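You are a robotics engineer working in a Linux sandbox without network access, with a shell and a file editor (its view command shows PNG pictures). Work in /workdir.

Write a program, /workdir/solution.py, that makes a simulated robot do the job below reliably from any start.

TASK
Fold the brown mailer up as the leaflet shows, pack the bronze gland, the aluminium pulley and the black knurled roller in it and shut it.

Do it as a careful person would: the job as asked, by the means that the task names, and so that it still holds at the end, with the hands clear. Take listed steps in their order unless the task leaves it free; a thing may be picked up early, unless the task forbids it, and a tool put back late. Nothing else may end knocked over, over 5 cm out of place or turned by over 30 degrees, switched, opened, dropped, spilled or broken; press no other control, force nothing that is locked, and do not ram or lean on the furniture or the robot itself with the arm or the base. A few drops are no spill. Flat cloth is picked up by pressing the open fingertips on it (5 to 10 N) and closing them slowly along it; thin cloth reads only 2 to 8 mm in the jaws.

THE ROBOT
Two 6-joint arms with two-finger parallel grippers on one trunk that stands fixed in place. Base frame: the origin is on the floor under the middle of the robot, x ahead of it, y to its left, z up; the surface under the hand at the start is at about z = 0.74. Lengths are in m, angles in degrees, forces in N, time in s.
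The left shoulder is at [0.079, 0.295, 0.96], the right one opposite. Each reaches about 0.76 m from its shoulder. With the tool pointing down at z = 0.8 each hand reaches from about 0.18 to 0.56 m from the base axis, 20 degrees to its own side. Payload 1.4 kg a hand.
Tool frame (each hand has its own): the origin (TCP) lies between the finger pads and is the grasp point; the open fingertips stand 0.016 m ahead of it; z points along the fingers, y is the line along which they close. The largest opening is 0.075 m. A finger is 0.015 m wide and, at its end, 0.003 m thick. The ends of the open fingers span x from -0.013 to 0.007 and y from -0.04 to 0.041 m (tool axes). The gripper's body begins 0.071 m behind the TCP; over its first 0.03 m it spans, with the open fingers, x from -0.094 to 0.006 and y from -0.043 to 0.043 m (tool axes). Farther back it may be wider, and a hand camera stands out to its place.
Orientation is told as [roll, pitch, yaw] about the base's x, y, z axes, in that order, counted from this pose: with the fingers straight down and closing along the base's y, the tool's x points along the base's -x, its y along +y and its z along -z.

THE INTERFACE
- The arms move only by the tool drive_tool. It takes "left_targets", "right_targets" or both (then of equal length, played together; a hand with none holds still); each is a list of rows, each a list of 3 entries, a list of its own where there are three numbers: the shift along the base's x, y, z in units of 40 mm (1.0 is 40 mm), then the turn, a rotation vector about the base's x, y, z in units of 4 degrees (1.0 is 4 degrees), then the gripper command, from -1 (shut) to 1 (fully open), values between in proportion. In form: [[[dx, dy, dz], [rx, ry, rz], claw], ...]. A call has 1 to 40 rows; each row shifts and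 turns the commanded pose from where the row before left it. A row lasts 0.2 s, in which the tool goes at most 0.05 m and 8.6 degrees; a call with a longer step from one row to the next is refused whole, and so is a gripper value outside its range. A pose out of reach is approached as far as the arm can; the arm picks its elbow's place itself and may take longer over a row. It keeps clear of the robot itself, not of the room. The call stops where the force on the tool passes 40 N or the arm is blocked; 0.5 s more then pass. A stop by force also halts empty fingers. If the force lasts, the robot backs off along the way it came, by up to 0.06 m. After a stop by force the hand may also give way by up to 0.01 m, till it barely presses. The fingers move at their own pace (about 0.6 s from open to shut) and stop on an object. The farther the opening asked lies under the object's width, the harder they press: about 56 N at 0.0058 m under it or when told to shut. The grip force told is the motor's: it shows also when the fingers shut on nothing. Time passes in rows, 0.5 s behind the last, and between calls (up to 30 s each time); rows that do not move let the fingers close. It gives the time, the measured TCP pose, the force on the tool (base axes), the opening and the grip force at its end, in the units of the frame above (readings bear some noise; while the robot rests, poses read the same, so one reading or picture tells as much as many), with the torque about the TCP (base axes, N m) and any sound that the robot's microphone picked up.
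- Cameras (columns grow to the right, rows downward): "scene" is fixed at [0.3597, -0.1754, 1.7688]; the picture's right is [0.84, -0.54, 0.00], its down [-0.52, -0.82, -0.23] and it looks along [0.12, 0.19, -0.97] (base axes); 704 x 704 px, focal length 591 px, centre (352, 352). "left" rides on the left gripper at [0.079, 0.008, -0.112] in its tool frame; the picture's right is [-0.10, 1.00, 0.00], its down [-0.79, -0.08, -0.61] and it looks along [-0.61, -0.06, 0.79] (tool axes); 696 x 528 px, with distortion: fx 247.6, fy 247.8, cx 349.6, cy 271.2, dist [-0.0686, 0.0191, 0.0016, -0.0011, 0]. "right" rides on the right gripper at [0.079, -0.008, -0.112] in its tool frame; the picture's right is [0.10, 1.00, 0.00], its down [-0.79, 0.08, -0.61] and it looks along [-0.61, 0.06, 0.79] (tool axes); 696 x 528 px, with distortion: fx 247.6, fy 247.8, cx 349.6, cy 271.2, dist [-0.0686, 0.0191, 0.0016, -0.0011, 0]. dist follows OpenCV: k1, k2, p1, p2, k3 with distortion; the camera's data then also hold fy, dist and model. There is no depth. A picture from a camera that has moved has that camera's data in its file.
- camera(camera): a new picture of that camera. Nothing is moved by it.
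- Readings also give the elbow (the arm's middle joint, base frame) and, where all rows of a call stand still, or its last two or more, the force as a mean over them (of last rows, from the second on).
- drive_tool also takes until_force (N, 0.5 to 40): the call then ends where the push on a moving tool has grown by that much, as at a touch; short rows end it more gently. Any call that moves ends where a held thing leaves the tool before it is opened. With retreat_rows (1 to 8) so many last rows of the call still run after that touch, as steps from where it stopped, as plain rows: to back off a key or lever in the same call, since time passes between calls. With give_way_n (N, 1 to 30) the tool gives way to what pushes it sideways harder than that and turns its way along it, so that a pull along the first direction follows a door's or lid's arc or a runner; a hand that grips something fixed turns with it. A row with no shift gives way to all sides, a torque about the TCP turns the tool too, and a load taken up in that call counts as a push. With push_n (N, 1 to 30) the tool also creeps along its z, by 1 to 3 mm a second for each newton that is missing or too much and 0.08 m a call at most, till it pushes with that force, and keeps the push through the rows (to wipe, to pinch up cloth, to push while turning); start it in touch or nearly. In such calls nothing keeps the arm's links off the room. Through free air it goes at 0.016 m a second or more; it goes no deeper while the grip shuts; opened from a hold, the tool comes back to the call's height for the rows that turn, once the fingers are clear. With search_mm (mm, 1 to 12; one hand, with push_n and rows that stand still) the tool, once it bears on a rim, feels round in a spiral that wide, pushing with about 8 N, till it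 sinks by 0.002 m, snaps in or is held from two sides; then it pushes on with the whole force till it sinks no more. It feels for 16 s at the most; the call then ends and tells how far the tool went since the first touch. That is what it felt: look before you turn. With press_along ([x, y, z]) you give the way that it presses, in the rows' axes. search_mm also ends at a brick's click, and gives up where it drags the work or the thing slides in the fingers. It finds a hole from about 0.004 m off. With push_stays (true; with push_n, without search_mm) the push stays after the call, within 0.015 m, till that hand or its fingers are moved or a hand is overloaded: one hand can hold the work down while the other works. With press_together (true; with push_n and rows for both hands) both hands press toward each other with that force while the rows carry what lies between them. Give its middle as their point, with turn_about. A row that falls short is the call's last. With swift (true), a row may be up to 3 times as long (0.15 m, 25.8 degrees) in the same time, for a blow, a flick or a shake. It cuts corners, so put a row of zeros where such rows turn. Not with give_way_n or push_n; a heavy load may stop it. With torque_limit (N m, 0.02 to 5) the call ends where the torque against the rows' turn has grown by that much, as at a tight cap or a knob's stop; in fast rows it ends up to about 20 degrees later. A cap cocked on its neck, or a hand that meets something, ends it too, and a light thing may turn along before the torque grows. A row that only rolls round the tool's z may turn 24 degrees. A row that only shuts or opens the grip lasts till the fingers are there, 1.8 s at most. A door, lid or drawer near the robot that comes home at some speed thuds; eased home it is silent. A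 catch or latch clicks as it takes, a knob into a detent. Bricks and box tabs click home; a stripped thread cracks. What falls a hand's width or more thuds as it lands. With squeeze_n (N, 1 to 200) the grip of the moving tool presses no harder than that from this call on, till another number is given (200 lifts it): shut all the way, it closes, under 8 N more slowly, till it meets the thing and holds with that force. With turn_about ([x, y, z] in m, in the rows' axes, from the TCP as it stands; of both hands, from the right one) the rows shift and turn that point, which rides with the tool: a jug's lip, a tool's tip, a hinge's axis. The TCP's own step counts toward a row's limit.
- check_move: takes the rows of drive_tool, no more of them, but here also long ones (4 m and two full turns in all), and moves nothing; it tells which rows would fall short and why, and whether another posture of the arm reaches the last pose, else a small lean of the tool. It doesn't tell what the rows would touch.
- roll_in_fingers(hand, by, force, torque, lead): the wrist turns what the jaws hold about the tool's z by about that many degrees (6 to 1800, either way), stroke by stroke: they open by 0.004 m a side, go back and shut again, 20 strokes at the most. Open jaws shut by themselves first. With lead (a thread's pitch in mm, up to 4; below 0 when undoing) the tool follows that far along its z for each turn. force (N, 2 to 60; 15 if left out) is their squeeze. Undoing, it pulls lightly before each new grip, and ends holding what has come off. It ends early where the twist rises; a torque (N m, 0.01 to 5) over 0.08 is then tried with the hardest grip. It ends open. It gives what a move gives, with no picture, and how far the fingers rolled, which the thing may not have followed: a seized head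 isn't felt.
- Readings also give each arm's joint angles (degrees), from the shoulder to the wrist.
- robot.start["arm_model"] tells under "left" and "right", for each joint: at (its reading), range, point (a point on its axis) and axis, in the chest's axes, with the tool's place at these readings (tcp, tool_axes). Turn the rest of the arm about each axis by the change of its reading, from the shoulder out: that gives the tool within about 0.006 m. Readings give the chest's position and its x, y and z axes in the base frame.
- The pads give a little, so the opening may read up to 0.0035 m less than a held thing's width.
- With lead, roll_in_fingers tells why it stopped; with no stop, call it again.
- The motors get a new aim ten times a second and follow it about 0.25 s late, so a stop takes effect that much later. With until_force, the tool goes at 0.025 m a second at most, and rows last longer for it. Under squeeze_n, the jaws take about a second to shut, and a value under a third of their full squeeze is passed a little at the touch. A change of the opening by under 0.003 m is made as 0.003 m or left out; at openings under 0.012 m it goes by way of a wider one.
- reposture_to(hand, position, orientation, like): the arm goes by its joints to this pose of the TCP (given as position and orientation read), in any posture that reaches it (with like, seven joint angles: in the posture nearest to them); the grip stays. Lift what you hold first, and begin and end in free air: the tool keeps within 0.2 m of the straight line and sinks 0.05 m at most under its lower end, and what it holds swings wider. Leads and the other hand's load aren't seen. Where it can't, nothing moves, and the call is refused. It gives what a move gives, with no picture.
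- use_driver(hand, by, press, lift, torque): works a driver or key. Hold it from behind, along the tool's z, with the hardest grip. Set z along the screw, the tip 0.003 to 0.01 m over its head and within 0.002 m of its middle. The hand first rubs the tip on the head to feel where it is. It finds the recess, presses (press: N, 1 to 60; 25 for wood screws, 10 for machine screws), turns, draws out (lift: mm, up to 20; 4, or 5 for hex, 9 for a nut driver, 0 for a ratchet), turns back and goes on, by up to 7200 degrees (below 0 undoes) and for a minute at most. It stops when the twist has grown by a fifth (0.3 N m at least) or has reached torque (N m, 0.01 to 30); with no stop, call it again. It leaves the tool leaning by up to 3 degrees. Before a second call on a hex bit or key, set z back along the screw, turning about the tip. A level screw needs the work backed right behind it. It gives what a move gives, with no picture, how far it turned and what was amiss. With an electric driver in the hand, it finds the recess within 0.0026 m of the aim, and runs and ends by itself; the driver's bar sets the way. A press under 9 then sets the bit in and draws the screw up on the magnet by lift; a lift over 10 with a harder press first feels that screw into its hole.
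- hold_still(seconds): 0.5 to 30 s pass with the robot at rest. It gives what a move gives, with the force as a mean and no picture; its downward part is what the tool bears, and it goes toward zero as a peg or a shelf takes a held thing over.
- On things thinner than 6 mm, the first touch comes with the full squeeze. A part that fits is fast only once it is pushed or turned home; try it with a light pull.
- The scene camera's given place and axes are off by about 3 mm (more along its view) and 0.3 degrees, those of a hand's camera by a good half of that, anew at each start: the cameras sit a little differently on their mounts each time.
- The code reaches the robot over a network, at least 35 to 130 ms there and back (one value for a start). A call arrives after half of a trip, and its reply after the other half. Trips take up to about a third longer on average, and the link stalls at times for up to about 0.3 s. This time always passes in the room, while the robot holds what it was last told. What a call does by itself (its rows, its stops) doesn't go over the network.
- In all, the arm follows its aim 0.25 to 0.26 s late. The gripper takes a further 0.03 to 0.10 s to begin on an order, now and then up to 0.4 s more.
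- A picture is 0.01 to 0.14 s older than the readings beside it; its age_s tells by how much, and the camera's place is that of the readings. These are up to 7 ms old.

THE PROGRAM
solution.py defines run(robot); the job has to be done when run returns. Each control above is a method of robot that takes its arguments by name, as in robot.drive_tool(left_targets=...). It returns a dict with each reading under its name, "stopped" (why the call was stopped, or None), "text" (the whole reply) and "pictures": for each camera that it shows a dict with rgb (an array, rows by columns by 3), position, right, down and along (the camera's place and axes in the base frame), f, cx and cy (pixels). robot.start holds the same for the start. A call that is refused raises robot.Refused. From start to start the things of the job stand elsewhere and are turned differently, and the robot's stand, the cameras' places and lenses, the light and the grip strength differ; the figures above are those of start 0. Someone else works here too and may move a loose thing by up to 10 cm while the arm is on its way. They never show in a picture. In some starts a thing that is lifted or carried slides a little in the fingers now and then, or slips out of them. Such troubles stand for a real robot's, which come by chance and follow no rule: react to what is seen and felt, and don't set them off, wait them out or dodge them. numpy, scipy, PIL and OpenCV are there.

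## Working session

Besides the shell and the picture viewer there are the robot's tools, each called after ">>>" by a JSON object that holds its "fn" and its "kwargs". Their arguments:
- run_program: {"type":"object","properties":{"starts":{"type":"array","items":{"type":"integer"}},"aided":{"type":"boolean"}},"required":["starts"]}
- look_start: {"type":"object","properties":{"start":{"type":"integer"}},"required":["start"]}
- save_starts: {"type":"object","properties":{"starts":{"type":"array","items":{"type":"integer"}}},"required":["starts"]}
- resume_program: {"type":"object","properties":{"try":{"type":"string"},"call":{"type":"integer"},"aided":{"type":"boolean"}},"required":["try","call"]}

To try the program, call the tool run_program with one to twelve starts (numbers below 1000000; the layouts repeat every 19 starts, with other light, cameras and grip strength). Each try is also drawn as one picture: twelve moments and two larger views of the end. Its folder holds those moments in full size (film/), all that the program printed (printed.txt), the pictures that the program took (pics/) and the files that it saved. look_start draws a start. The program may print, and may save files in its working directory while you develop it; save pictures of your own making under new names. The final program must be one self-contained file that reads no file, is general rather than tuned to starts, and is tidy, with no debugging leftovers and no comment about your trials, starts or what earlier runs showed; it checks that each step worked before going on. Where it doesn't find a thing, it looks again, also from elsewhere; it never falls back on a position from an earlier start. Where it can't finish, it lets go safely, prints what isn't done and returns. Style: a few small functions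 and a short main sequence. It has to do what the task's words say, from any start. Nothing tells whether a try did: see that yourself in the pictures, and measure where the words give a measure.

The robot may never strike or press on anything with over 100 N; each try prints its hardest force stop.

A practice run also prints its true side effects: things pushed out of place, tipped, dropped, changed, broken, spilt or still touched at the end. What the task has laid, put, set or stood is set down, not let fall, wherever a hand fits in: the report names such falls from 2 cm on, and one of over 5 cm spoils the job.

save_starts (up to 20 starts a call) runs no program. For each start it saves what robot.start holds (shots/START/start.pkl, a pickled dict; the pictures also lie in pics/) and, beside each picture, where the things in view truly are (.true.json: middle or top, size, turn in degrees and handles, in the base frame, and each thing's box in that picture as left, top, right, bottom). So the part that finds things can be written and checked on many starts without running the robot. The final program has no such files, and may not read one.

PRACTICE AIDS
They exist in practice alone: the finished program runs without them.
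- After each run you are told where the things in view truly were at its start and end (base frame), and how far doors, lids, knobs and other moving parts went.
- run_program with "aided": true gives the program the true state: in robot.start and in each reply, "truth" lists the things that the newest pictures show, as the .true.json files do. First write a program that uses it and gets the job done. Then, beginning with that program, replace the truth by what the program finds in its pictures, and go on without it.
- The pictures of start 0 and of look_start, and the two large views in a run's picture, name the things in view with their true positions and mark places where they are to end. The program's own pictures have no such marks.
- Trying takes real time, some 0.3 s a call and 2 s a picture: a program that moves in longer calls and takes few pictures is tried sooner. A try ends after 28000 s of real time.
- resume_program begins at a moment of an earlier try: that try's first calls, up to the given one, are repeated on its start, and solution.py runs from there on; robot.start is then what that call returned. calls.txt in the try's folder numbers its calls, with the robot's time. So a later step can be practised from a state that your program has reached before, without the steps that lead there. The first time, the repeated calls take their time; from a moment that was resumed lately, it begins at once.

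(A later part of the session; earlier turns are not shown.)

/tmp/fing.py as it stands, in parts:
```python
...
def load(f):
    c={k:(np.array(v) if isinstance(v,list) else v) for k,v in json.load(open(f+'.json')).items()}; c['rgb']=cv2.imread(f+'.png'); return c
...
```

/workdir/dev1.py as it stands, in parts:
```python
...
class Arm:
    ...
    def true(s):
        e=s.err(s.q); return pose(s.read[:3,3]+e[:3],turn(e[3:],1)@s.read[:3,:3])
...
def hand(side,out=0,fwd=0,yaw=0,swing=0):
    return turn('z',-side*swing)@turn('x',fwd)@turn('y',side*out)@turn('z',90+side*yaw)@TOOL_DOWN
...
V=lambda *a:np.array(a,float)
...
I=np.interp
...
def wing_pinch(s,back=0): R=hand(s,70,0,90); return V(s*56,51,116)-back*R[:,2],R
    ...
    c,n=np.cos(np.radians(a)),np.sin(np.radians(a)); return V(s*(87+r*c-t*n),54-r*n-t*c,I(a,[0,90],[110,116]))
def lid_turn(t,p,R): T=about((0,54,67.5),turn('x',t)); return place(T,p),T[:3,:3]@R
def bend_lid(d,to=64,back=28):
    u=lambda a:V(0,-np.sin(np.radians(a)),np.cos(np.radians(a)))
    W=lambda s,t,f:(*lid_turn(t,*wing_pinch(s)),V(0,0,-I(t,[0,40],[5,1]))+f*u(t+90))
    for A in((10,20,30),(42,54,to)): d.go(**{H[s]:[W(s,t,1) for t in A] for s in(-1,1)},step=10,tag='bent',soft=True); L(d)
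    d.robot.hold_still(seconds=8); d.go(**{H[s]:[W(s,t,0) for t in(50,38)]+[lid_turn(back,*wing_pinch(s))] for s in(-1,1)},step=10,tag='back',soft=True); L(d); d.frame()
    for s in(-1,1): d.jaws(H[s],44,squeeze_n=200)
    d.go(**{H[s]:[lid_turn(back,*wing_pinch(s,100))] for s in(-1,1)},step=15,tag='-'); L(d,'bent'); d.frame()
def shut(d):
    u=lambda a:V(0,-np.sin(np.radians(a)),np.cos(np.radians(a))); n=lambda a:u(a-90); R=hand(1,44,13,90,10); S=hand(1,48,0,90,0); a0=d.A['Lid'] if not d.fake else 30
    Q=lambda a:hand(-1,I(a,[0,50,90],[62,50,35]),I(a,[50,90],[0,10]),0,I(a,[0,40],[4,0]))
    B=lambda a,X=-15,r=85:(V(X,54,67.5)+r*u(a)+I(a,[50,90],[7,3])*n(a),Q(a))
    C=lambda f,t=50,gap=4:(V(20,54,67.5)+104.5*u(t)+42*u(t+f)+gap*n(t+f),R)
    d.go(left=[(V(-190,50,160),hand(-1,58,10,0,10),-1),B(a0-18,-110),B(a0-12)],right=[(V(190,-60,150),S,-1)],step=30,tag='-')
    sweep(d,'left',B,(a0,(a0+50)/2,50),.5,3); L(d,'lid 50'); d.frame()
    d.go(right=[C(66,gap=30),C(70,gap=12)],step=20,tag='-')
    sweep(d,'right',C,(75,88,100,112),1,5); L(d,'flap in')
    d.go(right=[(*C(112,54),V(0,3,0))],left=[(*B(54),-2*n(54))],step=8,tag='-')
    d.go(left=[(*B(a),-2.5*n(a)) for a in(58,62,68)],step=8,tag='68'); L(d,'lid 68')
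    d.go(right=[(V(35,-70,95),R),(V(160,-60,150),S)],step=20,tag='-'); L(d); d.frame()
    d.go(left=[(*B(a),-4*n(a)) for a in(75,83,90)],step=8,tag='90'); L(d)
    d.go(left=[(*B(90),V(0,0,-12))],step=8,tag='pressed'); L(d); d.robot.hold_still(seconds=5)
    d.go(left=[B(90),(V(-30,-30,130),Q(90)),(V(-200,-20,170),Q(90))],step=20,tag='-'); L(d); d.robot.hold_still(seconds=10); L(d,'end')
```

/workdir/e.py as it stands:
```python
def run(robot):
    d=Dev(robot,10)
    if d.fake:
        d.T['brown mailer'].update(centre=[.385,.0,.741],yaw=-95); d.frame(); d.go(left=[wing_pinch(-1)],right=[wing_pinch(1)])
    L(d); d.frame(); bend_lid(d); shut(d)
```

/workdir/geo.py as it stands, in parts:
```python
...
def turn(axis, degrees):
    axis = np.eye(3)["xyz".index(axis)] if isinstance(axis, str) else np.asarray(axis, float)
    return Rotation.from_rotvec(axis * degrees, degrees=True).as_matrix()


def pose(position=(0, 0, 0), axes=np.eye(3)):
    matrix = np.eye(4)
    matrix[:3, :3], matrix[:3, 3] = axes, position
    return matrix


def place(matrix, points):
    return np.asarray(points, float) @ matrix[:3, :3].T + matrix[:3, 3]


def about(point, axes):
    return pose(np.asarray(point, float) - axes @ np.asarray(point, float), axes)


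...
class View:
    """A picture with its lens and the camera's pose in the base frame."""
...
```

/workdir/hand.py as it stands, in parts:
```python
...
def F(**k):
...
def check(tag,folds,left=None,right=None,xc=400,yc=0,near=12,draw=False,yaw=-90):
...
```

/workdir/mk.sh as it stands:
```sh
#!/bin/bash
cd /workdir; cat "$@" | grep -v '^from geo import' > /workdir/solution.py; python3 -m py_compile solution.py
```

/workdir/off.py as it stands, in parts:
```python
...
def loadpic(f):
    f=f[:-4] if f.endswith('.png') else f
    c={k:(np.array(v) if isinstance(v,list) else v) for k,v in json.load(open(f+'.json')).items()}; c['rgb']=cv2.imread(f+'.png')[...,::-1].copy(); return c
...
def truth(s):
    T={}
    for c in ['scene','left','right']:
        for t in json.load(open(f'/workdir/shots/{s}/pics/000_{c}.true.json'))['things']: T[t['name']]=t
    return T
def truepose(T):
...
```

```bash
cd /workdir; python3 - <<'E'
s=open('dev1.py').read()
s=s.replace("def lid_turn(t,p,R): T=about((0,54,67.5),turn('x',t)); return place(T,p),T[:3,:3]@R","def lid_turn(s,t,back=0): T=about((0,54,67.5),turn('x',t)); R=hand(s,I(t,[15,60],[70,81]),0,90); return place(T,V(s*56,51,116)-back*R[:,2]),T[:3,:3]@R")
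s=s.replace("lid_turn(t,*wing_pinch(s))","lid_turn(s,t)").replace("lid_turn(back,*wing_pinch(s))","lid_turn(s,back)").replace("lid_turn(back,*wing_pinch(s,100))","lid_turn(s,back,100)").replace("to=64,back=28","to=62,back=28")
open('dev1.py','w').write(s)
E
./mk.sh geo.py fit0.py cal.py dev1.py state.py e.py; python3 dry.py 10 2>&1 | grep -v LOOK | cut -c1-200 | tail -30; cat > c4.py <<'E'
exec(open('solution.py').read()); import hand as hh
base=dict(F=90,B=90,e=90,o=90,t=80,i=100)
for t in (28,45,62): hh.check(f'bend{t}',hh.F(**base,L=t,Fl=74,w=172),left=(*lid_turn(-1,t),6),right=(*lid_turn(1,t),6),xc=385,near=8)
for b in(0,40): hh.check(f'open',hh.F(**base,L=28,Fl=74,w=140 if b==0 else 100),left=(*lid_turn(-1,28,b),44),right=(*lid_turn(1,28,b),44),xc=385,near=8)
u=lambda a:V(0,-np.sin(np.radians(a)),np.cos(np.radians(a))); n=lambda a:u(a-90); R=hand(1,44,13,90,10); S=hand(1,48,0,90,0)
Q=lambda a:hand(-1,I(a,[0,50,90],[62,50,35]),I(a,[50,90],[0,10]),0,I(a,[0,40],[4,0]))
B=lambda a,X=-15,r=85:(V(X,54,67.5)+r*u(a)+I(a,[50,90],[7,3])*n(a),Q(a))
C=lambda f,t=50,gap=4:(V(20,54,67.5)+104.5*u(t)+42*u(t+f)+gap*n(t+f),R)
for t,f,l,r in((30,74,B(30),None),(50,74,B(50),C(66,gap=30)),(50,75,B(50),C(75)),(50,112,B(50),C(112)),(66,106,B(66),C(112,54)),(90,90,B(90),None)): hh.check(f'{t} {f}',hh.F(**base,L=t,Fl=f,w=100),left=l,right=r,xc=385,near=10)
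E
python3 c4.py
```

```text
call 3 e.py:[5, -19]  r UNREACH=-68@6/6 J4  l J4=4@6/6  r keepout=-5@6/6 j4
call 4 e.py:[5, -18]  r UNREACH=-45@1/6 J4
call 7 e.py:[5, -16]  l J6=3@7/7
call 12 e.py:[5, -8]  r keepout=2@10/12 j4
dry ok 22 calls 40 s
bend28 L: lid/f2+=-2 flap/f2-=-3 lw/f2+=-2 | R: lid/f1-=-2 flap/f2+=-3 rw/f1-=-2
bend45 L: lid/f1+=-2 flap/f2+=1 lw/f1+=-2 | R: lid/f1-=-2 flap/f2-=1 rw/f1-=-2
bend62 L: UNREACH 26 [ 15.  50. 147. -88.  23. -72.] lid/f0+=-2 flap/f2-=5 lo/f2-=3 lt/f2-=3 li/f2-=4 lw/f1+=-2 | R: UNREACH 26 [ 15.  51. 147. -88.  23. -72.] lid/f1-=-2 flap/f2+=5 ro/f2+=3 rt/f2+=3 ri/f2+=4 rw/f1-=-2
open L: flap/f2-=-1 lw/f0-=-1 | R: flap/f2+=-1 rw/f0+=-2
open L: lw/f0-=7 | R: rw/f0+=7
30 74 L: lid/f0+=1 flap/f4+=7 lw/f4+=6
50 74 L: lid/f0+=2 | R: plate/fore=-5
50 75 L: lid/f0+=2 | R: flap/f0+=0 plate/fore=-12
50 112 L: lid/f0+=2 | R: lid/f3-=9 flap/f0-=1 plate/fore=2
66 106 L: lid/f0+=0 plate/fore=20 | R: lid/f0-=1 flap/f0-=-2 plate/fore=-1
90 90 L: lid/f0+=-1 plate/fore=11
```

```bash
cd /workdir; python3 - <<'E'
s=open('dev1.py').read()
s=s.replace("I(t,[15,60],[70,81])","I(t,[15,60],[70,72])").replace("to=62,back=28","to=48,back=25").replace("for A in((10,20,30),(42,54,to))","for A in((10,20,30),(40,to))").replace("for t in(50,38)]","for t in(36,)]").replace("V(s*56,51,116)-back*R[:,2]),T","V(s*58,51,113)-back*R[:,2]),T")
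s=s.replace("right=[C(66,gap=30),C(70,gap=12)]","right=[(C(66,gap=28)[0],S),C(70,gap=12)]").replace("R=hand(1,44,13,90,10); S","R=hand(1,46,11,90,8); S")
open('dev1.py','w').write(s)
E
./mk.sh geo.py fit0.py cal.py dev1.py state.py e.py; python3 dry.py 10 2>&1 | grep -v LOOK | cut -c1-200 | tail -30
```

```text
dry ok 22 calls 39 s
```

>>> {"fn": "resume_program", "kwargs": {"try": "074_start10", "call": 520, "aided": true}}

```text
start 10: the program ran to its end; ended at 659 s after 63 calls; force stops 0; side effects: none; picture: runs/076_start10/film.png
truly, at the start (base frame, m): brown mailer middle [0.371, 0.037, 0.741], turned -101.0 degrees; bronze gland middle [0.336, 0.265, 0.748], turned -47.0 degrees; brown mailer inside top [0.375, 0.036, 0.743], turned -101.0 degrees; aluminium pulley middle [0.535, 0.243, 0.748], turned -148.0 degrees; black knurled roller middle [0.556, -0.235, 0.748], turned 101.0 degrees; brown mailer right outer wall middle [0.346, -0.092, 0.741], turned to -0.0 degrees (shut 90.0, open 0.0); brown mailer left front ear middle [0.31, 0.17, 0.741], turned to -0.0 degrees (shut 90.0, open 0.0); brown mailer right wall top middle [0.339, -0.128, 0.741], turned to 0.0 degrees (shut 90.0, open 0.0); brown mailer left outer wall middle [0.397, 0.166, 0.741], turned to -0.0 degrees (shut 90.0, open 0.0); brown mailer left wall top middle [0.404, 0.201, 0.741], turned to 0.0 degrees (shut 90.0, open 0.0); brown mailer right front ear middle [0.265, -0.064, 0.741], turned to -0.0 degrees (shut 90.0, open 0.0); brown mailer right inner wall middle [0.333, -0.163, 0.741], turned to 0.0 degrees (shut 90.0, open 0.0); brown mailer left inner wall middle [0.41, 0.236, 0.741], turned to 0.0 degrees (shut 90.0, open 0.0); brown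 mailer right back ear middle [0.433, -0.096, 0.741], turned to 0.0 degrees (shut 90.0, open 0.0); brown mailer left back ear middle [0.478, 0.137, 0.741], turned to 0.0 degrees (shut 90.0, open 0.0); brown mailer front wall middle [0.286, 0.053, 0.741], turned to 0.0 degrees (shut 90.0, open 0.0)
truly, at the end (base frame, m): brown mailer middle [0.398, -0.016, 0.741], turned -93.0 degrees; black knurled roller middle [0.354, -0.415, 0.748], turned 68.0 degrees; brown mailer right wall top middle [0.394, -0.111, 0.808], turned to 80.1 degrees (shut 90.0, open 0.0); brown mailer right outer wall middle [0.394, -0.114, 0.775], turned to 89.7 degrees (shut 90.0, open 0.0); brown mailer right inner wall middle [0.394, -0.107, 0.776], turned to 99.2 degrees (shut 90.0, open 0.0); brown mailer left wall top middle [0.403, 0.079, 0.808], turned to 79.7 degrees (shut 90.0, open 0.0); brown mailer left outer wall middle [0.403, 0.083, 0.775], turned to 89.7 degrees (shut 90.0, open 0.0); brown mailer left inner wall middle [0.403, 0.076, 0.776], turned to 99.6 degrees (shut 90.0, open 0.0); brown mailer left lid wing middle [0.404, 0.066, 0.781], turned to 103.2 degrees (shut 90.0, open 0.0); brown mailer lid middle [0.399, -0.016, 0.805], turned to 91.4 degrees (shut 90.0, open 0.0); brown mailer front wall middle [0.344, -0.013, 0.774], turned to 89.2 degrees (shut 90.0, open 0.0); brown mailer tuck flap middle [0.347, -0.013, 0.773], turned to 88.2 degrees (shut 90.0, open 0.0); brown mailer back wall middle [0.452, -0.018, 0.775], turned to 91.1 degrees (shut 90.0, open 0.0)
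truly, parts that move: brown mailer right outer wall turns from 90 (shut) to 0 (open) degrees: -0 at the start, -0 to 90.3 on the way, 89.7 at the end; brown mailer left front ear turns from 90 (shut) to 0 (open) degrees: -0 at the start, -0 to 93.5 on the way, 89.7 at the end; brown mailer right wall top turns from 90 (shut) to 0 (open) degrees: 0 at the start, 0 to 80.1 on the way, 80.1 at the end; brown mailer left outer wall turns from 90 (shut) to 0 (open) degrees: -0 at the start, -0 to 90.4 on the way, 89.7 at the end; brown mailer left wall top turns from 90 (shut) to 0 (open) degrees: 0 at the start, 0 to 87.2 on the way, 79.7 at the end; brown mailer right front ear turns from 90 (shut) to 0 (open) degrees: -0 at the start, -0 to 89.8 on the way, 89.7 at the end; brown mailer right inner wall turns from 90 (shut) to 0 (open) degrees: 0 at the start, 0 to 99.2 on the way, 99.2 at the end; brown mailer left inner wall turns from 90 (shut) to 0 (open) degrees: 0 at the start, 0 to 99.6 on the way, 99.6 at the end
  LOOK [-0.  0.] -94.0 tilt 0 B=91 F=90 liw=100 llw=172 low=90 lwt=80 rfe=90 riw=99 rlw=172 row=90 rwt=80 Fl=75
bent l [-57.5  27.5 107.1] F[-2.2  0.   2.5] o6 r [ 58.9  28.9 105.5] F[-0.7  1.5  3.4] o6
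  LOOK [ 1. -1.] -94.0 tilt 0 B=91 F=90 liw=100 llw=172 low=90 lwt=80 Lid=28 riw=99 rlw=172 row=90 rwt=80 Fl=75
bent l [-57.8  16.3  98.7] F[-4.3 -1.7  3.7] o6 r [57.4 17.2 98.2] F[ 3.5 -1.3  5.3] o6
  LOOK [ 1. -1.] -94.0 tilt 0 B=91 F=90 liw=100 llw=172 low=90 lwt=80 Lid=46 riw=99 rlw=172 row=90 rwt=80 Fl=75
back l [-57.7  30.7 108.9] F[ 0.4  1.2 -0.4] o6 r [ 57.5  30.9 107.3] F[ 0.7 -1.9 -0.3] o6
  LOOK [ 0. -1.] -94.0 tilt 0 B=91 F=90 liw=100 llw=172 low=90 lwt=80 Lid=26 riw=99 rlw=172 row=90 rwt=80 Fl=75
  jaws l 44.0 0.3 
  jaws r 44.3 0.2 
  LOOK [-0.  1.] -95.0 tilt 0 B=90 F=90 liw=100 llw=103 low=90 lwt=80 Lid=21 riw=99 rlw=104 row=90 rwt=80 Fl=75
== bent 611.3
  sw21.1 -0 [-0.9 -0.2  0.6] f0.5  sw35.55 5 [ 0.1 -0.2  0.3] f1.5  sw50 3 [ 0.1 -0.8  0.8] f2.1
  LOOK [ 0. -0.] -95.0 tilt 0 B=91 F=90 lfe=90 liw=100 llw=103 low=90 lwt=80 Lid=46 riw=99 rlw=103 row=90 rwt=80 Fl=75
== lid 50 620.0
  sw75 0 [-0.5  0.2  0.1] f1.1  sw88 0 [-1.3  0.6  0.6] f1.1  sw100 1 [-0.8  0.4  0.5] f1.2  sw112 1 [0.4 0.3 0.6] f1.4
  LOOK [ 0. -1.] -94.0 tilt 0 B=91 F=90 lfe=90 liw=100 llw=103 low=90 lwt=80 Lid=46 riw=99 rlw=103 row=90 rwt=80 Fl=111
== flap in 626.9
68 l [-13.  -16.5 109.9] F[0.4 1.2 3.1] o0
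  LOOK [1. 1.] -93.0 tilt 0 B=91 F=90 lfe=90 liw=100 llw=103 low=90 lwt=80 Lid=62 riw=99 rlw=103 row=90 rwt=80 Fl=113
== lid 68 629.9
  LOOK [1. 1.] -93.0 tilt 0 B=91 F=90 lfe=90 liw=100 llw=103 low=90 lwt=80 Lid=62 riw=99 rlw=103 row=90 rwt=80 Fl=107
90 l [-17.5 -31.9  68.1] F[1.7 1.6 1.8] o0
  LOOK [0. 0.] -93.0 tilt 0 B=91 F=89 lfe=90 liw=100 llw=103 low=90 lwt=80 Lid=91 riw=99 rlw=103 row=90 rwt=80 Fl=88
pressed l [-19.  -32.2  65.6] F[ 0.1  1.8 11.3] o0
  LOOK [0. 0.] -93.0 tilt 0 B=91 F=89 lfe=90 liw=100 llw=103 low=90 lwt=80 Lid=91 riw=99 row=90 rwt=80 Fl=88
  LOOK [0. 0.] -93.0 tilt 0 B=91 F=89 liw=100 llw=103 low=90 lwt=80 Lid=91 riw=99 row=90 rwt=80 Fl=88
  LOOK [0. 0.] -93.0 tilt 0 B=91 F=89 liw=100 llw=103 low=90 lwt=80 Lid=91 riw=99 row=90 rwt=80 Fl=88
== end 647.7
```

```bash
cd /workdir
cat off.py fit0.py; cat /tmp/t3.py | head -60; cat cal.py | cut -c1-900; ls shots/3 shots/3/pics; ls runs/074_start10/pics | head -8; cat runs/074_start10/pics/583_left.json | head -c 900
```

```text
import json,glob,os,pickle,cv2,numpy as np
np.set_printoptions(precision=1,suppress=True,linewidth=200)
def loadpic(f):
    f=f[:-4] if f.endswith('.png') else f
    c={k:(np.array(v) if isinstance(v,list) else v) for k,v in json.load(open(f+'.json')).items()}; c['rgb']=cv2.imread(f+'.png')[...,::-1].copy(); return c
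def rundir(r): return sorted(glob.glob('/workdir/runs/*'))[-1] if r=='last' else sorted(glob.glob(f'/workdir/runs/{r}*'))[-1]
def truth(s):
    T={}
    for c in ['scene','left','right']:
        for t in json.load(open(f'/workdir/shots/{s}/pics/000_{c}.true.json'))['things']: T[t['name']]=t
    return T
def truepose(T):
    from geo import PANELS,pose,turn
    A=[[0,0]];B=[T['brown mailer']['centre'][:2]]
    C={'front ear':(118.8,-85.7),'back ear':(118.8,85.7),'outer wall':(131.4,0),'wall top':(167.8,0),'inner wall':(203.5,0),'lid wing':(111.2,172.5)}
    for n,t in T.items():
        w=n.split()[2:]
        if w and w[0] in('left','right'): x,y=C[' '.join(w[1:])]; A.append([x if w[0]=='right' else -x,y]); B.append(t['centre'][:2])
    A=np.array(A,float);B=1000*np.array(B); a=A-A.mean(0); b=B-B.mean(0)
    yaw=np.degrees(np.arctan2((a[:,0]*b[:,1]-a[:,1]*b[:,0]).sum(),(a*b).sum())); R=turn('z',yaw)
    return pose([*(B.mean(0)-R[:2,:2]@A.mean(0)),740],R)
from geo import *
NAMES=list(PANELS)
def cut_edges(spacing=4.0):
    rows=[]
    for index,(name,(parent,point,axis,outline)) in enumerate(PANELS.items()):
        rings=[outline]+([[(x-2.4,y-11.3),(x-2.4,y+11.3),(x+2.4,y+11.3),(x+2.4,y-11.3)] for x in(-92,92) for y in(-28.4,28.4)] if parent is None else [])
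        for k,ring in enumerate(rings):
            ring=np.array(ring,float)
            for a,b in zip(ring,np.roll(ring,-1,0)):
                L=np.linalg.norm(b-a); n=max(1,int(L/spacing)); t=(b-a)/L; out=np.array([t[1],-t[0]])
                for s in (np.arange(n)+.5)/n:
                    p=a+s*(b-a)
                    crease=k==0 and any(cv2.pointPolygonTest(np.float32(o[3]),tuple(p+0.5*out),False)>0 for o in PANELS.values())
                    notch=(abs(p[0])<14 and p[1]<-119) or (abs(p[0])>235 and 16<abs(p[1])<41)
                    if not notch: rows.append((index,*p,*out,crease))
    return np.array(rows)
EDGES=cut_edges()
def hand_mask(v,tool,opening):
    m=np.zeros(v.rgb.shape[:2],np.uint8); g=opening/2
    parts=[[(x,s*(g+y),z) for x,y,z in[(7,-1,17),(7,3,17),(-7,-1,17),(-7,3,17),(8,0,-72),(8,32,-72),(8,32,-55),(-92,0,-55),(-92,32,-55)]] for s in(-1,1)]
    parts.append([(x,y,z) for x in(8,-95) for y in(-62,62) for z in(-68,-95)])
    for p in parts:
        uv=v.project(place(tool,p)); cv2.fillConvexPoly(m,cv2.convexHull(np.round(uv).astype(np.int32)),1)
    return cv2.dilate(m,np.ones((9,9),np.uint8))>0
def sample(im,uv): return cv2.remap(im,uv[...,0].astype(np.float32),uv[...,1].astype(np.float32),cv2.INTER_LINEAR,borderMode=cv2.BORDER_REPLICATE)
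def fit_camera(v,M,tool,opening,draw=None,free=None):
    "returns correction x (shift mm, rotvec deg about the tip) of the camera, flat blank"
    E=EDGES[EDGES[:,5]==0]; P=place(M,np.c_[E[:,1:3],np.full(len(E),CARD)]); N=np.c_[E[:,3:5],0*E[:,0]]@M[:3,:3].T; Tn=np.cross(N,[0,0,1])
    rgb=v.rgb.astype(np.float32); L=np.log(cv2.GaussianBlur(rgb,(0,0),1.0)+12)
    coarse=cv2.GaussianBlur(np.clip((L[...,0]-L[...,1]),-0.05,0.15),(0,0),1.5)
    lin=cv2.GaussianBlur(rgb[...,0],(0,0),0.7)
    hid=hand_mask(v,tool,opening).astype(np.float32) if tool is not None else 0*lin
    c=place(tool,(0,0,TIP)) if tool is not None else M[:3,3]
    def pr(x,Q): return v.pixels(place(np.linalg.inv(pose(x[:3])@about(c,turn(x[3:],1))@v.pose),Q))
    x=np.zeros(6); H,W=lin.shape
    for K in [30,20,12,8,5,4,3,3]:
        uv=pr(x,P); t=pr(x,P+Tn)-uv; n=np.c_[t[:,1],-t[:,0]]; n/=np.linalg.norm(n,axis=1)[:,None]+1e-9
        n*=np.sign(((pr(x,P+N)-uv)*n).sum(1))[:,None]
        s=np.arange(-K,K+.1,.5); Q=uv[:,None]+s[None,:,None]*n[:,None]
        prof=sample(coarse if K>6 else lin,Q); g=prof[:,:-2]-prof[:,2:]
        if K<=6: g=g/(prof.max(1)[:,None]+10)
        g=g*(sample(hid,Q)[:,1:-1]<0.1)
        j=np.argmax(g*np.exp(-.5*(s[1:-1]/K)**2),1); r=np.arange(len(j)); j=np.clip(j,1,g.shape[1]-2)
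        a,b,cc=g[r,j-1],g[r,j],g[r,j+1]; d=s[j+1]+0.25*np.clip((a-cc)/np.minimum(a-2*b+cc,-1e-9),-1,1)
        depth=place(np.linalg.inv(v.pose),P)[:,2]
        ok=(b>(0.012 if K>6 else 0.04))&(uv>4).all(1)&(uv[:,0]<W-4)&(uv[:,1]<H-4)&(depth>30)&(sample(hid,uv[None])[0]<.1)
        tgt=uv+d[:,None]*n
        for it in range(5):
            u0=pr(x,P[ok]); res=((tgt[ok]-u0)*n[ok]).sum(1)
            J=np.stack([((pr(x+0.05*e,P[ok])-u0)*n[ok]).sum(1)/0.05 for e in np.eye(6)],1)
            sc=max(K/6,0.6); w=1/(1+(res/sc)**2)/sc**2/4
            pri=np.diag(1/np.array([6,6,6,3,3,3.])**2)
            x=x+np.linalg.solve(J.T@(w[:,None]*J)+pri,J.T@(w*res)-pri@x)
    if draw is not None:
        im=v.rgb.copy()
        for p,q in zip(pr(x,P[ok]),np.abs(res)<1): cv2.circle(im,tuple(np.round(p*16).astype(int)),16,(0,0,255) if q else (255,0,0),-1,cv2.LINE_AA,4)
        draw.append(im)
    return x,int((np.abs(res)<1).sum()),int(ok.sum()),np.median(np.abs(res))
def reading(r,h): return pose(1000*np.array(r[h+'_position']),Rotation.from_euler('xyz',r[h+'_orientation'],degrees=True).as_matrix()@TOOL_DOWN)
import sys; sys.path.insert(0,'/workdir')
from fit0 import *; from off import *
ALL=pickle.load(open('/tmp/all.pkl','rb')); out={}
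for key,rows in ALL.items():
    As=[];bs=[]
    for x,n,m,P,A,tool,q in rows:
        c=place(tool,(0,0,TIP)); R=tool[:3,:3]; cam=place(tool,(79,0,-112))
        cols=[np.r_[np.cross(np.radians(A[j]),c-P[j]),A[j]] for j in(0,1,3,4,5,6)]+[np.eye(6)[i] for i in range(3)]
        cols+=[np.r_[R[:,i],0,0,0] for i in range(3)]+[np.r_[np.cross(np.radians(R[:,i]),c-cam),R[:,i]] for i in range(3)]
        As.append(np.array(cols).T); bs.append(x)
    A=np.vstack(As); b=np.hstack(bs); w=np.tile([1/.5]*3+[1/.2]*3,len(bs))
    pri=np.diag(1/np.array([2]*6+[10]*3+[1.2]*3+[.2]*3)**2)
    p=np.linalg.solve(A.T@(A*w[:,None]**2)+pri,A.T@(b*w*w)); out[key]=np.round(p,2).tolist()
open('/workdir/cal.py','w').write('CAL='+repr(out)+'\n'); print(out)
CAL={(16, 'left'): [0.84, -0.6, 1.8, -0.66, 3.43, 1.06, 6.22, -4.0, 3.1, -0.86, -0.4, 0.09, 0.03, -0.05, 0.01], (16, 'right'): [0.02, -0.63, 1.28, -1.37, -0.12, 1.59, 0.38, -2.88, 2.06, 0.97, -1.33, -3.09, 0.08, 0.28, 0.1], (10, 'left'): [-0.48, -0.1, 0.9, -1.15, -1.08, -3.91, 0.45, -2.22, 2.86, -2.06, 1.2, 1.02, 0.19, -0.07, -0.03], (10, 'right'): [-0.33, -1.01, 2.1, 1.61, -0.75, 3.89, 17.03, -3.8, 0.36, 1.23, -2.06, 1.17, 0.23, 0.27, 0.16], (11, 'left'): [0.6, -0.33, 1.7, 1.53, 1.38, 0.21, 15.57, -0.89, 2.72, -0.44, -0.49, -1.28, 0.18, -0.0, 0.03], (11, 'right'): [-0.14, -0.41, 0.8, 2.52, 0.42, 1.32, 14.59, 2.23, -1.99, -1.87, 0.11, 1.56, 0.01, 0.08, 0.0]}
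ARM={'left': {'at': [15.37, 12.53, 0.0, 97.27, 70.15, 90.02, 15.37], 'range': [[-148.0, 173.0], [-88.0, 118.0], [0.0, 0.0], [2.0, 175.0], [-88.0, 88.0], [2.0, 178.0], [-118.0, 118.0]], 'point': [[0.06, 0.3, -0.0409], [0.0793, 0.2947, 0.0], [0.0793, 0.2947, 0.0], [0.1345, 0.2795, 0.2577], [0.3764, 0.213, 0.2312], [0.4145, 0.2026, 0.1572], [0.3765, 0.213, 0.1219]], 'axis': [[0.0, 0.0, -1.0], [0.265, 0.9643, 0.0], [0.0, 0.0, 0.0], [0.265, 0.9643, 0.0], [0.265, 0.9643, 0.0], [0.9643, -0.265, 0.0009], [-0.001, -0.0001, 1.0]], 'slides': [False, False, False, False, False, False, False], 'tcp': [0.3326, 0.2131, -0.0091], 'tool_axes': [[-1.0, -0.0001, -0.001], [-0.0001, 1.0, 0.0001], [0.001, 0.0001, -1.0]]}, 'right': {'at': [46.22, 21.23, 0.0, 81.17, 77.44, 89.7, 45.97], 'range': [[-148.0, 173.0], [-88.0, 118.0], [0.0, 0.0], [2.0, 175.0], [-88.0, 88.0], [2.0, 178.0], [-118.0, 118.0]], 'point': [
shots/3:
pics
start.pkl

shots/3/pics:
000_left.json
000_left.png
000_left.true.json
000_right.json
000_right.png
000_right.true.json
000_scene.json
000_scene.png
000_scene.true.json
412_left.json
412_left.png
413_right.json
413_right.png
414_scene.json
414_scene.png
419_left.json
419_left.png
{"position": [0.4692, 0.2777, 0.8629], "right": [0.9958, -0.0894, 0.0218], "down": [0.0046, 0.2843, 0.9588], "along": [-0.0918, -0.9546, 0.2835], "f": 247.6, "cx": 349.6, "cy": 271.2, "fy": 247.8, "dist": [-0.0686, 0.0191, 0.0016, -0.0011, 0], "model": "radial", "age_s": 0.047}
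```

```bash
cd /workdir; python3 - <<'E'
from PIL import Image,ImageDraw
import json,glob
W=Image.new('RGB',(5*380,4*380))
for k in range(19):
    f=glob.glob(f'shots/{k}/pics/*scene.png')[0]; i=Image.open(f).resize((380,380),Image.LANCZOS); ImageDraw.Draw(i).text((3,3),str(k),fill=(255,255,0)); W.paste(i,((k%5)*380,(k//5)*380))
    t=json.load(open(f.replace('.png','.true.json'))); t=t['things'] if isinstance(t,dict) else t
    print(k,[(x['name'][:8],[round(1000*c) for c in x['centre'][:2]],[round(1000*c) for c in x['size']]) for x in t if 'mailer' not in x['name']])
W.save('v/a.png')
E
```

```text
0 [('bronze g', [469, 304], [54, 54, 17]), ('aluminiu', [770, 261], [50, 50, 17]), ('black kn', [632, -307], [42, 42, 17])]
1 [('bronze g', [366, 366], [54, 54, 17]), ('aluminiu', [541, 176], [50, 50, 17]), ('black kn', [541, -247], [42, 42, 17])]
2 [('bronze g', [443, 372], [54, 54, 17]), ('aluminiu', [562, 320], [50, 50, 17]), ('black kn', [416, -260], [42, 42, 17])]
3 [('bronze g', [375, 171], [54, 54, 17]), ('aluminiu', [547, 244], [50, 50, 17]), ('black kn', [476, -385], [42, 42, 17])]
4 [('bronze g', [380, 416], [54, 54, 17]), ('aluminiu', [486, 318], [50, 50, 17]), ('black kn', [382, -178], [42, 42, 17])]
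5 [('bronze g', [487, 342], [54, 54, 17]), ('aluminiu', [339, 380], [50, 50, 17]), ('black kn', [581, -125], [42, 42, 17])]
6 [('bronze g', [621, 323], [54, 54, 17]), ('aluminiu', [325, 308], [50, 50, 17]), ('black kn', [372, -167], [42, 42, 17])]
7 [('bronze g', [514, 248], [54, 54, 17]), ('aluminiu', [586, 149], [50, 50, 17]), ('black kn', [381, -418], [42, 42, 17])]
8 [('bronze g', [319, 351], [54, 54, 17]), ('aluminiu', [505, 363], [50, 50, 17]), ('black kn', [428, -306], [42, 42, 17])]
9 [('bronze g', [473, 302], [54, 54, 17]), ('aluminiu', [536, 180], [50, 50, 17]), ('black kn', [561, -396], [42, 42, 17])]
10 [('bronze g', [336, 265], [54, 54, 17]), ('aluminiu', [535, 243], [50, 50, 17]), ('black kn', [556, -235], [42, 42, 17])]
11 [('bronze g', [603, 240], [54, 54, 17]), ('aluminiu', [517, 208], [50, 50, 17]), ('black kn', [636, -250], [42, 42, 17])]
12 [('bronze g', [477, 348], [54, 54, 17]), ('aluminiu', [478, 262], [50, 50, 17]), ('black kn', [645, -257], [42, 42, 17])]
13 [('bronze g', [531, 331], [54, 54, 17]), ('aluminiu', [428, 360], [50, 50, 17]), ('black kn', [456, -191], [42, 42, 17])]
14 [('bronze g', [360, 215], [54, 54, 17]), ('aluminiu', [474, 243], [50, 50, 17]), ('black kn', [498, -361], [42, 42, 17])]
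15 [('bronze g', [366, 162], [54, 54, 17]), ('aluminiu', [528, 380], [50, 50, 17]), ('black kn', [431, -221], [42, 42, 17])]
16 [('bronze g', [540, 201], [54, 54, 17]), ('aluminiu', [314, 379], [50, 50, 17]), ('black kn', [449, -222], [42, 42, 17])]
17 [('bronze g', [441, 463], [54, 54, 17]), ('aluminiu', [311, 430], [50, 50, 17]), ('black kn', [507, -155], [42, 42, 17])]
18 [('bronze g', [497, 301], [54, 54, 17]), ('aluminiu', [447, 465], [50, 50, 17]), ('black kn', [455, -144], [42, 42, 17])]
```

View /workdir/v/a.png

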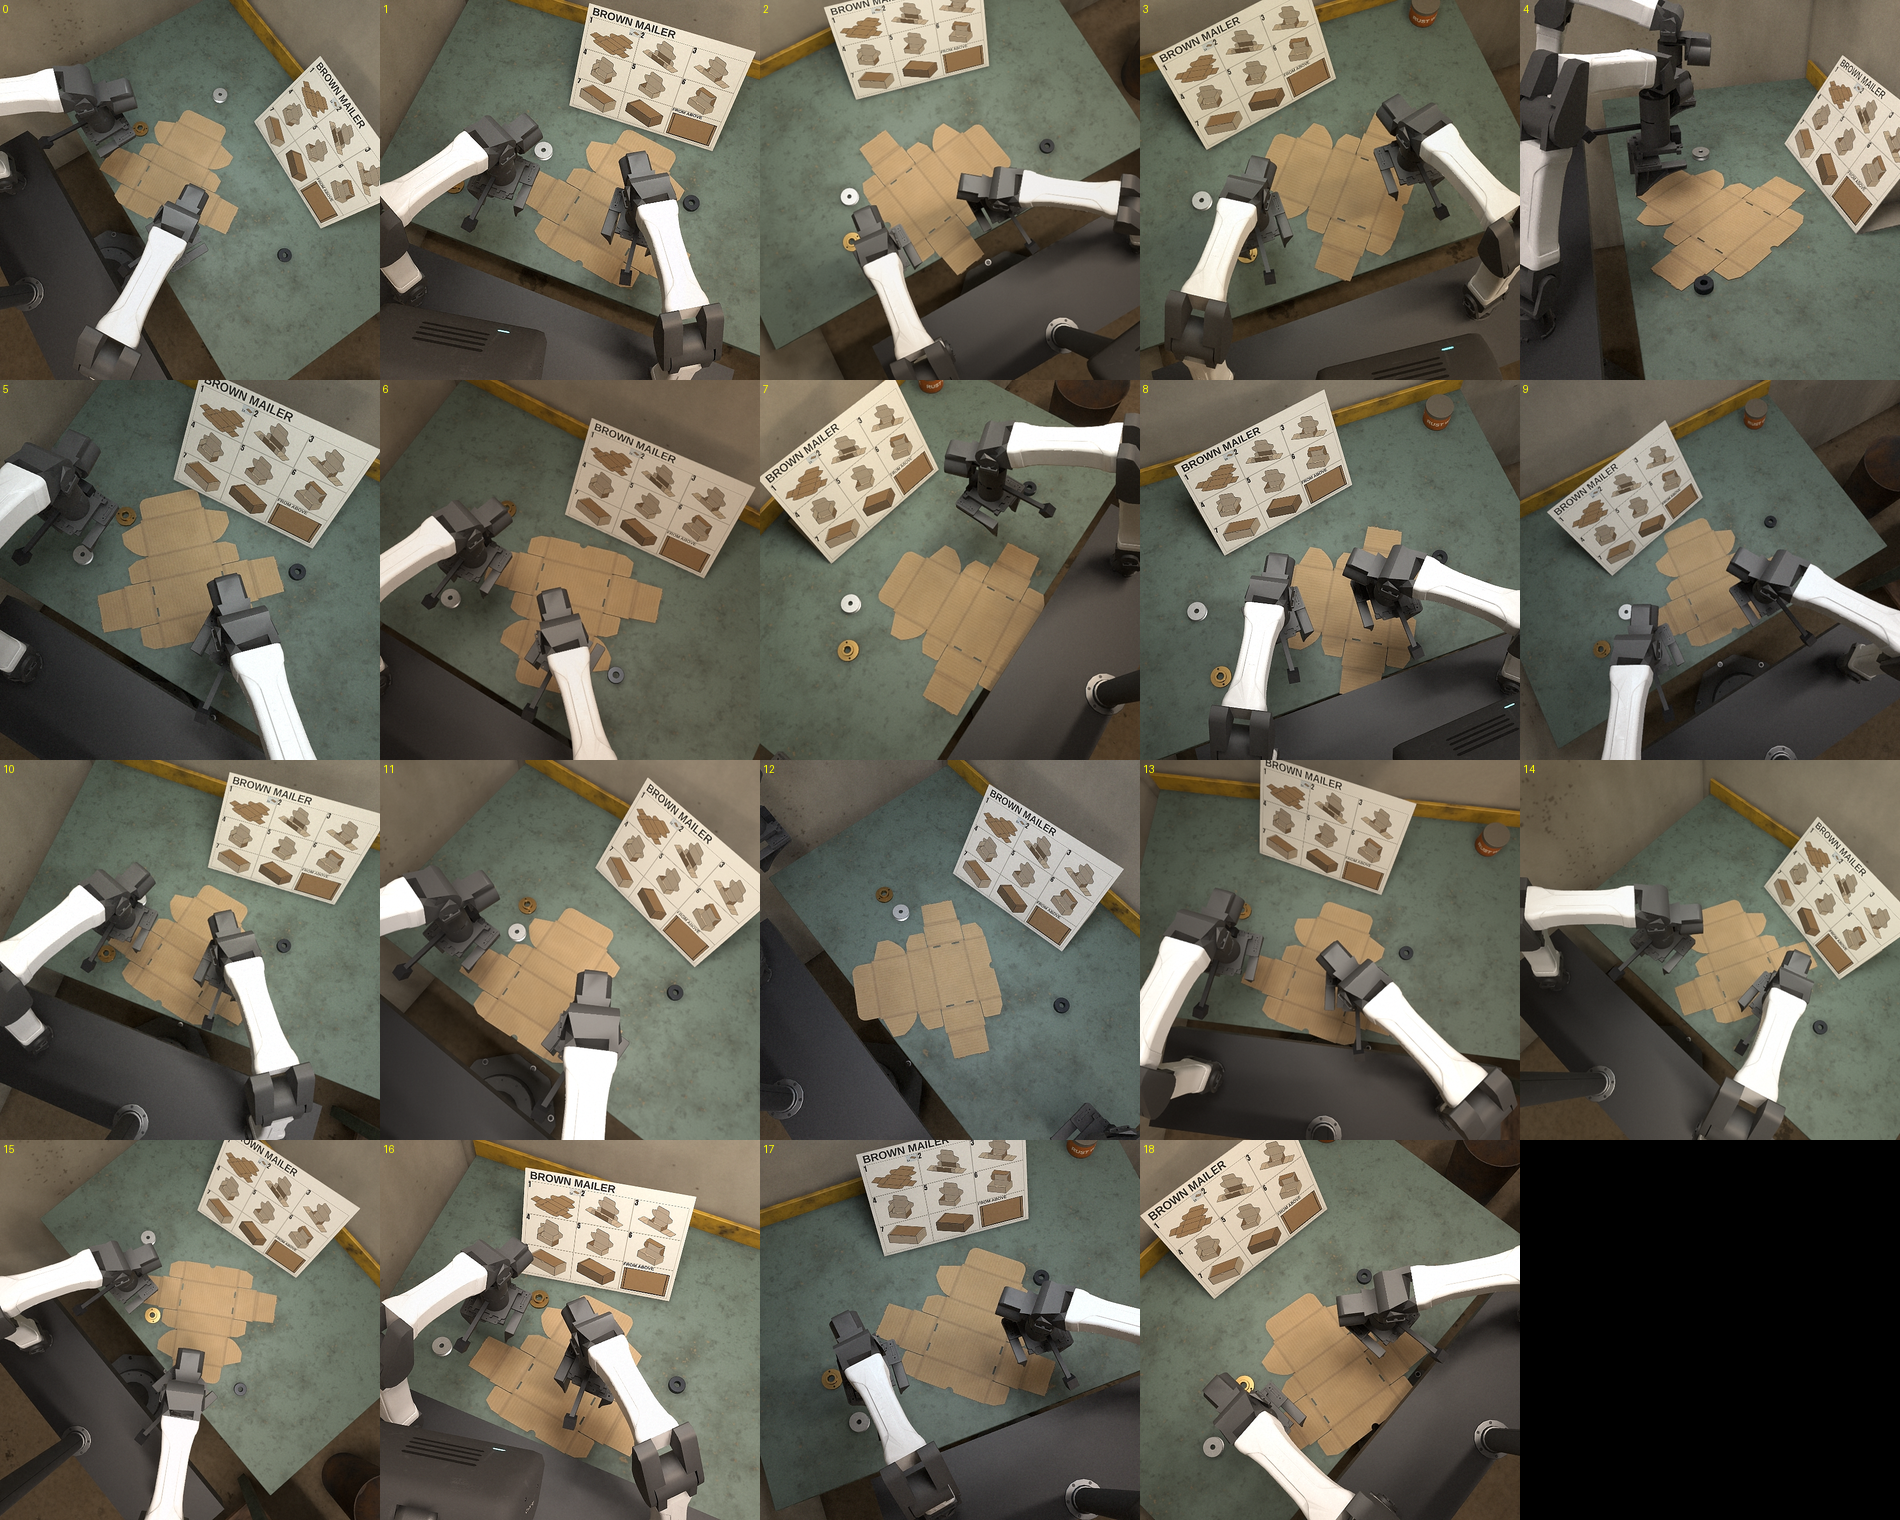

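```bash
cd /workdir; cat > /tmp/s1.py <<'E'
import sys; sys.path.insert(0,'/workdir')
from geo import *; from off import *
np.set_printoptions(precision=2)
for s in range(19):
    T=truth(s); M=truepose(T); out=[]
    for c in('scene','left','right'):
        v=View(loadpic(f'shots/{s}/pics/000_{c}')); rgb=cv2.GaussianBlur(v.rgb.astype(np.float32),(0,0),1.5)
        r,g,b=np.moveaxis(rgb,2,0); k=r/(g+1)
        tab=(g>r*1.03)&(g>40); kt=np.median(k[tab]) if tab.sum()>500 else np.nan
        card=(k>1.15)&(g>90)
        out.append(f'{c[0]} t {kt:.2f} b{np.median((b/g)[tab]):.2f} g{np.median(g[tab]):3.0f} {tab.mean():.2f} c {np.median(k[card]):.2f} b{np.median((b/g)[card]):.2f} g{np.median(g[card]):3.0f}')
        if c=='scene': pos=v.pose[:3,3].round(); f=v.focal[0]
    print(s,pos.astype(int),int(f),' | '.join(out))
E
python3 /tmp/s1.py 2>/dev/null
```

```text
0 [ 360 -175 1769] 590 s t 0.89 b0.88 g111 0.34 c 1.17 b0.74 g140 | l t 0.86 b0.88 g 93 0.27 c 1.19 b0.71 g112 | r t 0.86 b0.89 g116 0.33 c 1.20 b0.55 g112
1 [  22 -108 2068] 967 s t 0.91 b0.86 g108 0.31 c 1.20 b0.72 g138 | l t 0.91 b0.83 g 92 0.27 c 1.19 b0.71 g130 | r t 0.93 b0.84 g105 0.30 c 1.21 b0.72 g129
2 [ 189  198 2143] 906 s t 0.92 b0.85 g117 0.36 c 1.21 b0.72 g155 | l t 0.90 b0.86 g114 0.19 c 1.18 b0.73 g147 | r t 0.91 b0.87 g138 0.24 c 1.19 b0.75 g169
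3 [  50   67 2066] 967 s t 0.92 b0.83 g 99 0.31 c 1.20 b0.69 g128 | l t 0.90 b0.82 g 84 0.35 c 1.19 b0.69 g123 | r t 0.91 b0.81 g106 0.31 c 1.17 b0.71 g118
4 [ 220 -917 1584] 967 s t 0.91 b0.88 g106 0.34 c 1.21 b0.73 g143 | l t 0.93 b0.83 g 78 0.36 c 1.25 b0.69 g114 | r t 0.87 b0.87 g115 0.29 c 1.17 b0.73 g155
5 [ 236   -6 1721] 711 s t 0.87 b0.90 g 96 0.35 c 1.17 b0.74 g123 | l t 0.87 b0.88 g 81 0.37 c 1.17 b0.73 g125 | r t 0.91 b0.88 g101 0.37 c 1.21 b0.73 g137
6 [ 161 -163 2084] 967 s t 0.95 b0.83 g 82 0.19 c 1.24 b0.71 g109 | l t 0.88 b0.89 g 84 0.46 c 1.18 b0.74 g129 | r t 0.93 b0.85 g103 0.30 c 1.18 b0.77 g105
7 [ 183  255 1836] 794 s t 0.92 b0.85 g108 0.36 c 1.21 b0.70 g131 | l t 0.92 b0.87 g121 0.26 c 1.19 b0.72 g155 | r t 0.90 b0.85 g103 0.39 c 1.18 b0.72 g129
8 [  48  156 2098] 967 s t 0.89 b0.89 g101 0.39 c 1.20 b0.73 g118 | l t 0.90 b0.89 g 89 0.35 c 1.21 b0.74 g130 | r t 0.87 b0.90 g108 0.32 c 1.17 b0.75 g136
9 [ 287   21 1774] 584 s t 0.88 b0.91 g 91 0.29 c 1.17 b0.76 g127 | l t 0.83 b0.93 g 94 0.30 c 1.23 b0.40 g 99 | r t 0.88 b0.89 g101 0.23 c 1.18 b0.75 g139
10 [ 223  -59 1801] 647 s t 0.89 b0.87 g115 0.31 c 1.21 b0.71 g132 | l t 0.88 b0.88 g 85 0.37 c 1.20 b0.72 g125 | r t 0.86 b0.90 g101 0.34 c 1.17 b0.73 g122
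11 [ 300 -135 1710] 661 s t 0.92 b0.88 g122 0.34 c 1.22 b0.72 g148 | l t 0.89 b0.88 g 97 0.24 c 1.19 b0.73 g151 | r t 0.93 b0.85 g125 0.23 c 1.24 b0.71 g163
12 [ 225 -263 1848] 742 s t 0.87 b0.95 g100 0.41 c 1.16 b0.78 g137 | l t 0.91 b0.87 g 94 0.16 c 1.20 b0.72 g135 | r t 0.93 b0.86 g103 0.25 c 1.16 b0.78 g 98
13 [ 244   18 1741] 607 s t 0.92 b0.85 g 99 0.34 c 1.23 b0.71 g123 | l t 0.91 b0.86 g 83 0.36 c 1.22 b0.72 g121 | r t 0.92 b0.86 g104 0.31 c 1.23 b0.71 g119
14 [ 166 -204 1784] 604 s t 0.90 b0.86 g114 0.25 c 1.18 b0.72 g146 | l t 0.91 b0.84 g104 0.24 c 1.20 b0.71 g149 | r t 0.83 b0.91 g104 0.47 c 1.17 b0.70 g101
15 [ 376  -25 1812] 578 s t 0.92 b0.87 g116 0.30 c 1.21 b0.73 g159 | l t 0.89 b0.85 g112 0.30 c 1.18 b0.73 g165 | r t 0.91 b0.86 g147 0.20 c 1.19 b0.74 g179
16 [ -23 -127 2018] 967 s t 0.93 b0.87 g129 0.28 c 1.24 b0.71 g126 | l t 0.94 b0.84 g100 0.30 c 1.24 b0.70 g135 | r t 0.94 b0.85 g158 0.28 c 1.23 b0.72 g148
17 [ 101  267 2082] 967 s t 0.89 b0.91 g 94 0.41 c 1.17 b0.76 g126 | l t 0.94 b0.86 g 89 0.24 c 1.19 b0.79 g102 | r t 0.95 b0.86 g104 0.10 c 1.22 b0.78 g107
18 [ 270  217 1827] 744 s t 0.93 b0.86 g110 0.35 c 1.24 b0.70 g134 | l t 0.91 b0.84 g 82 0.34 c 1.22 b0.70 g130 | r t 0.93 b0.83 g 96 0.30 c 1.25 b0.68 g119
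```

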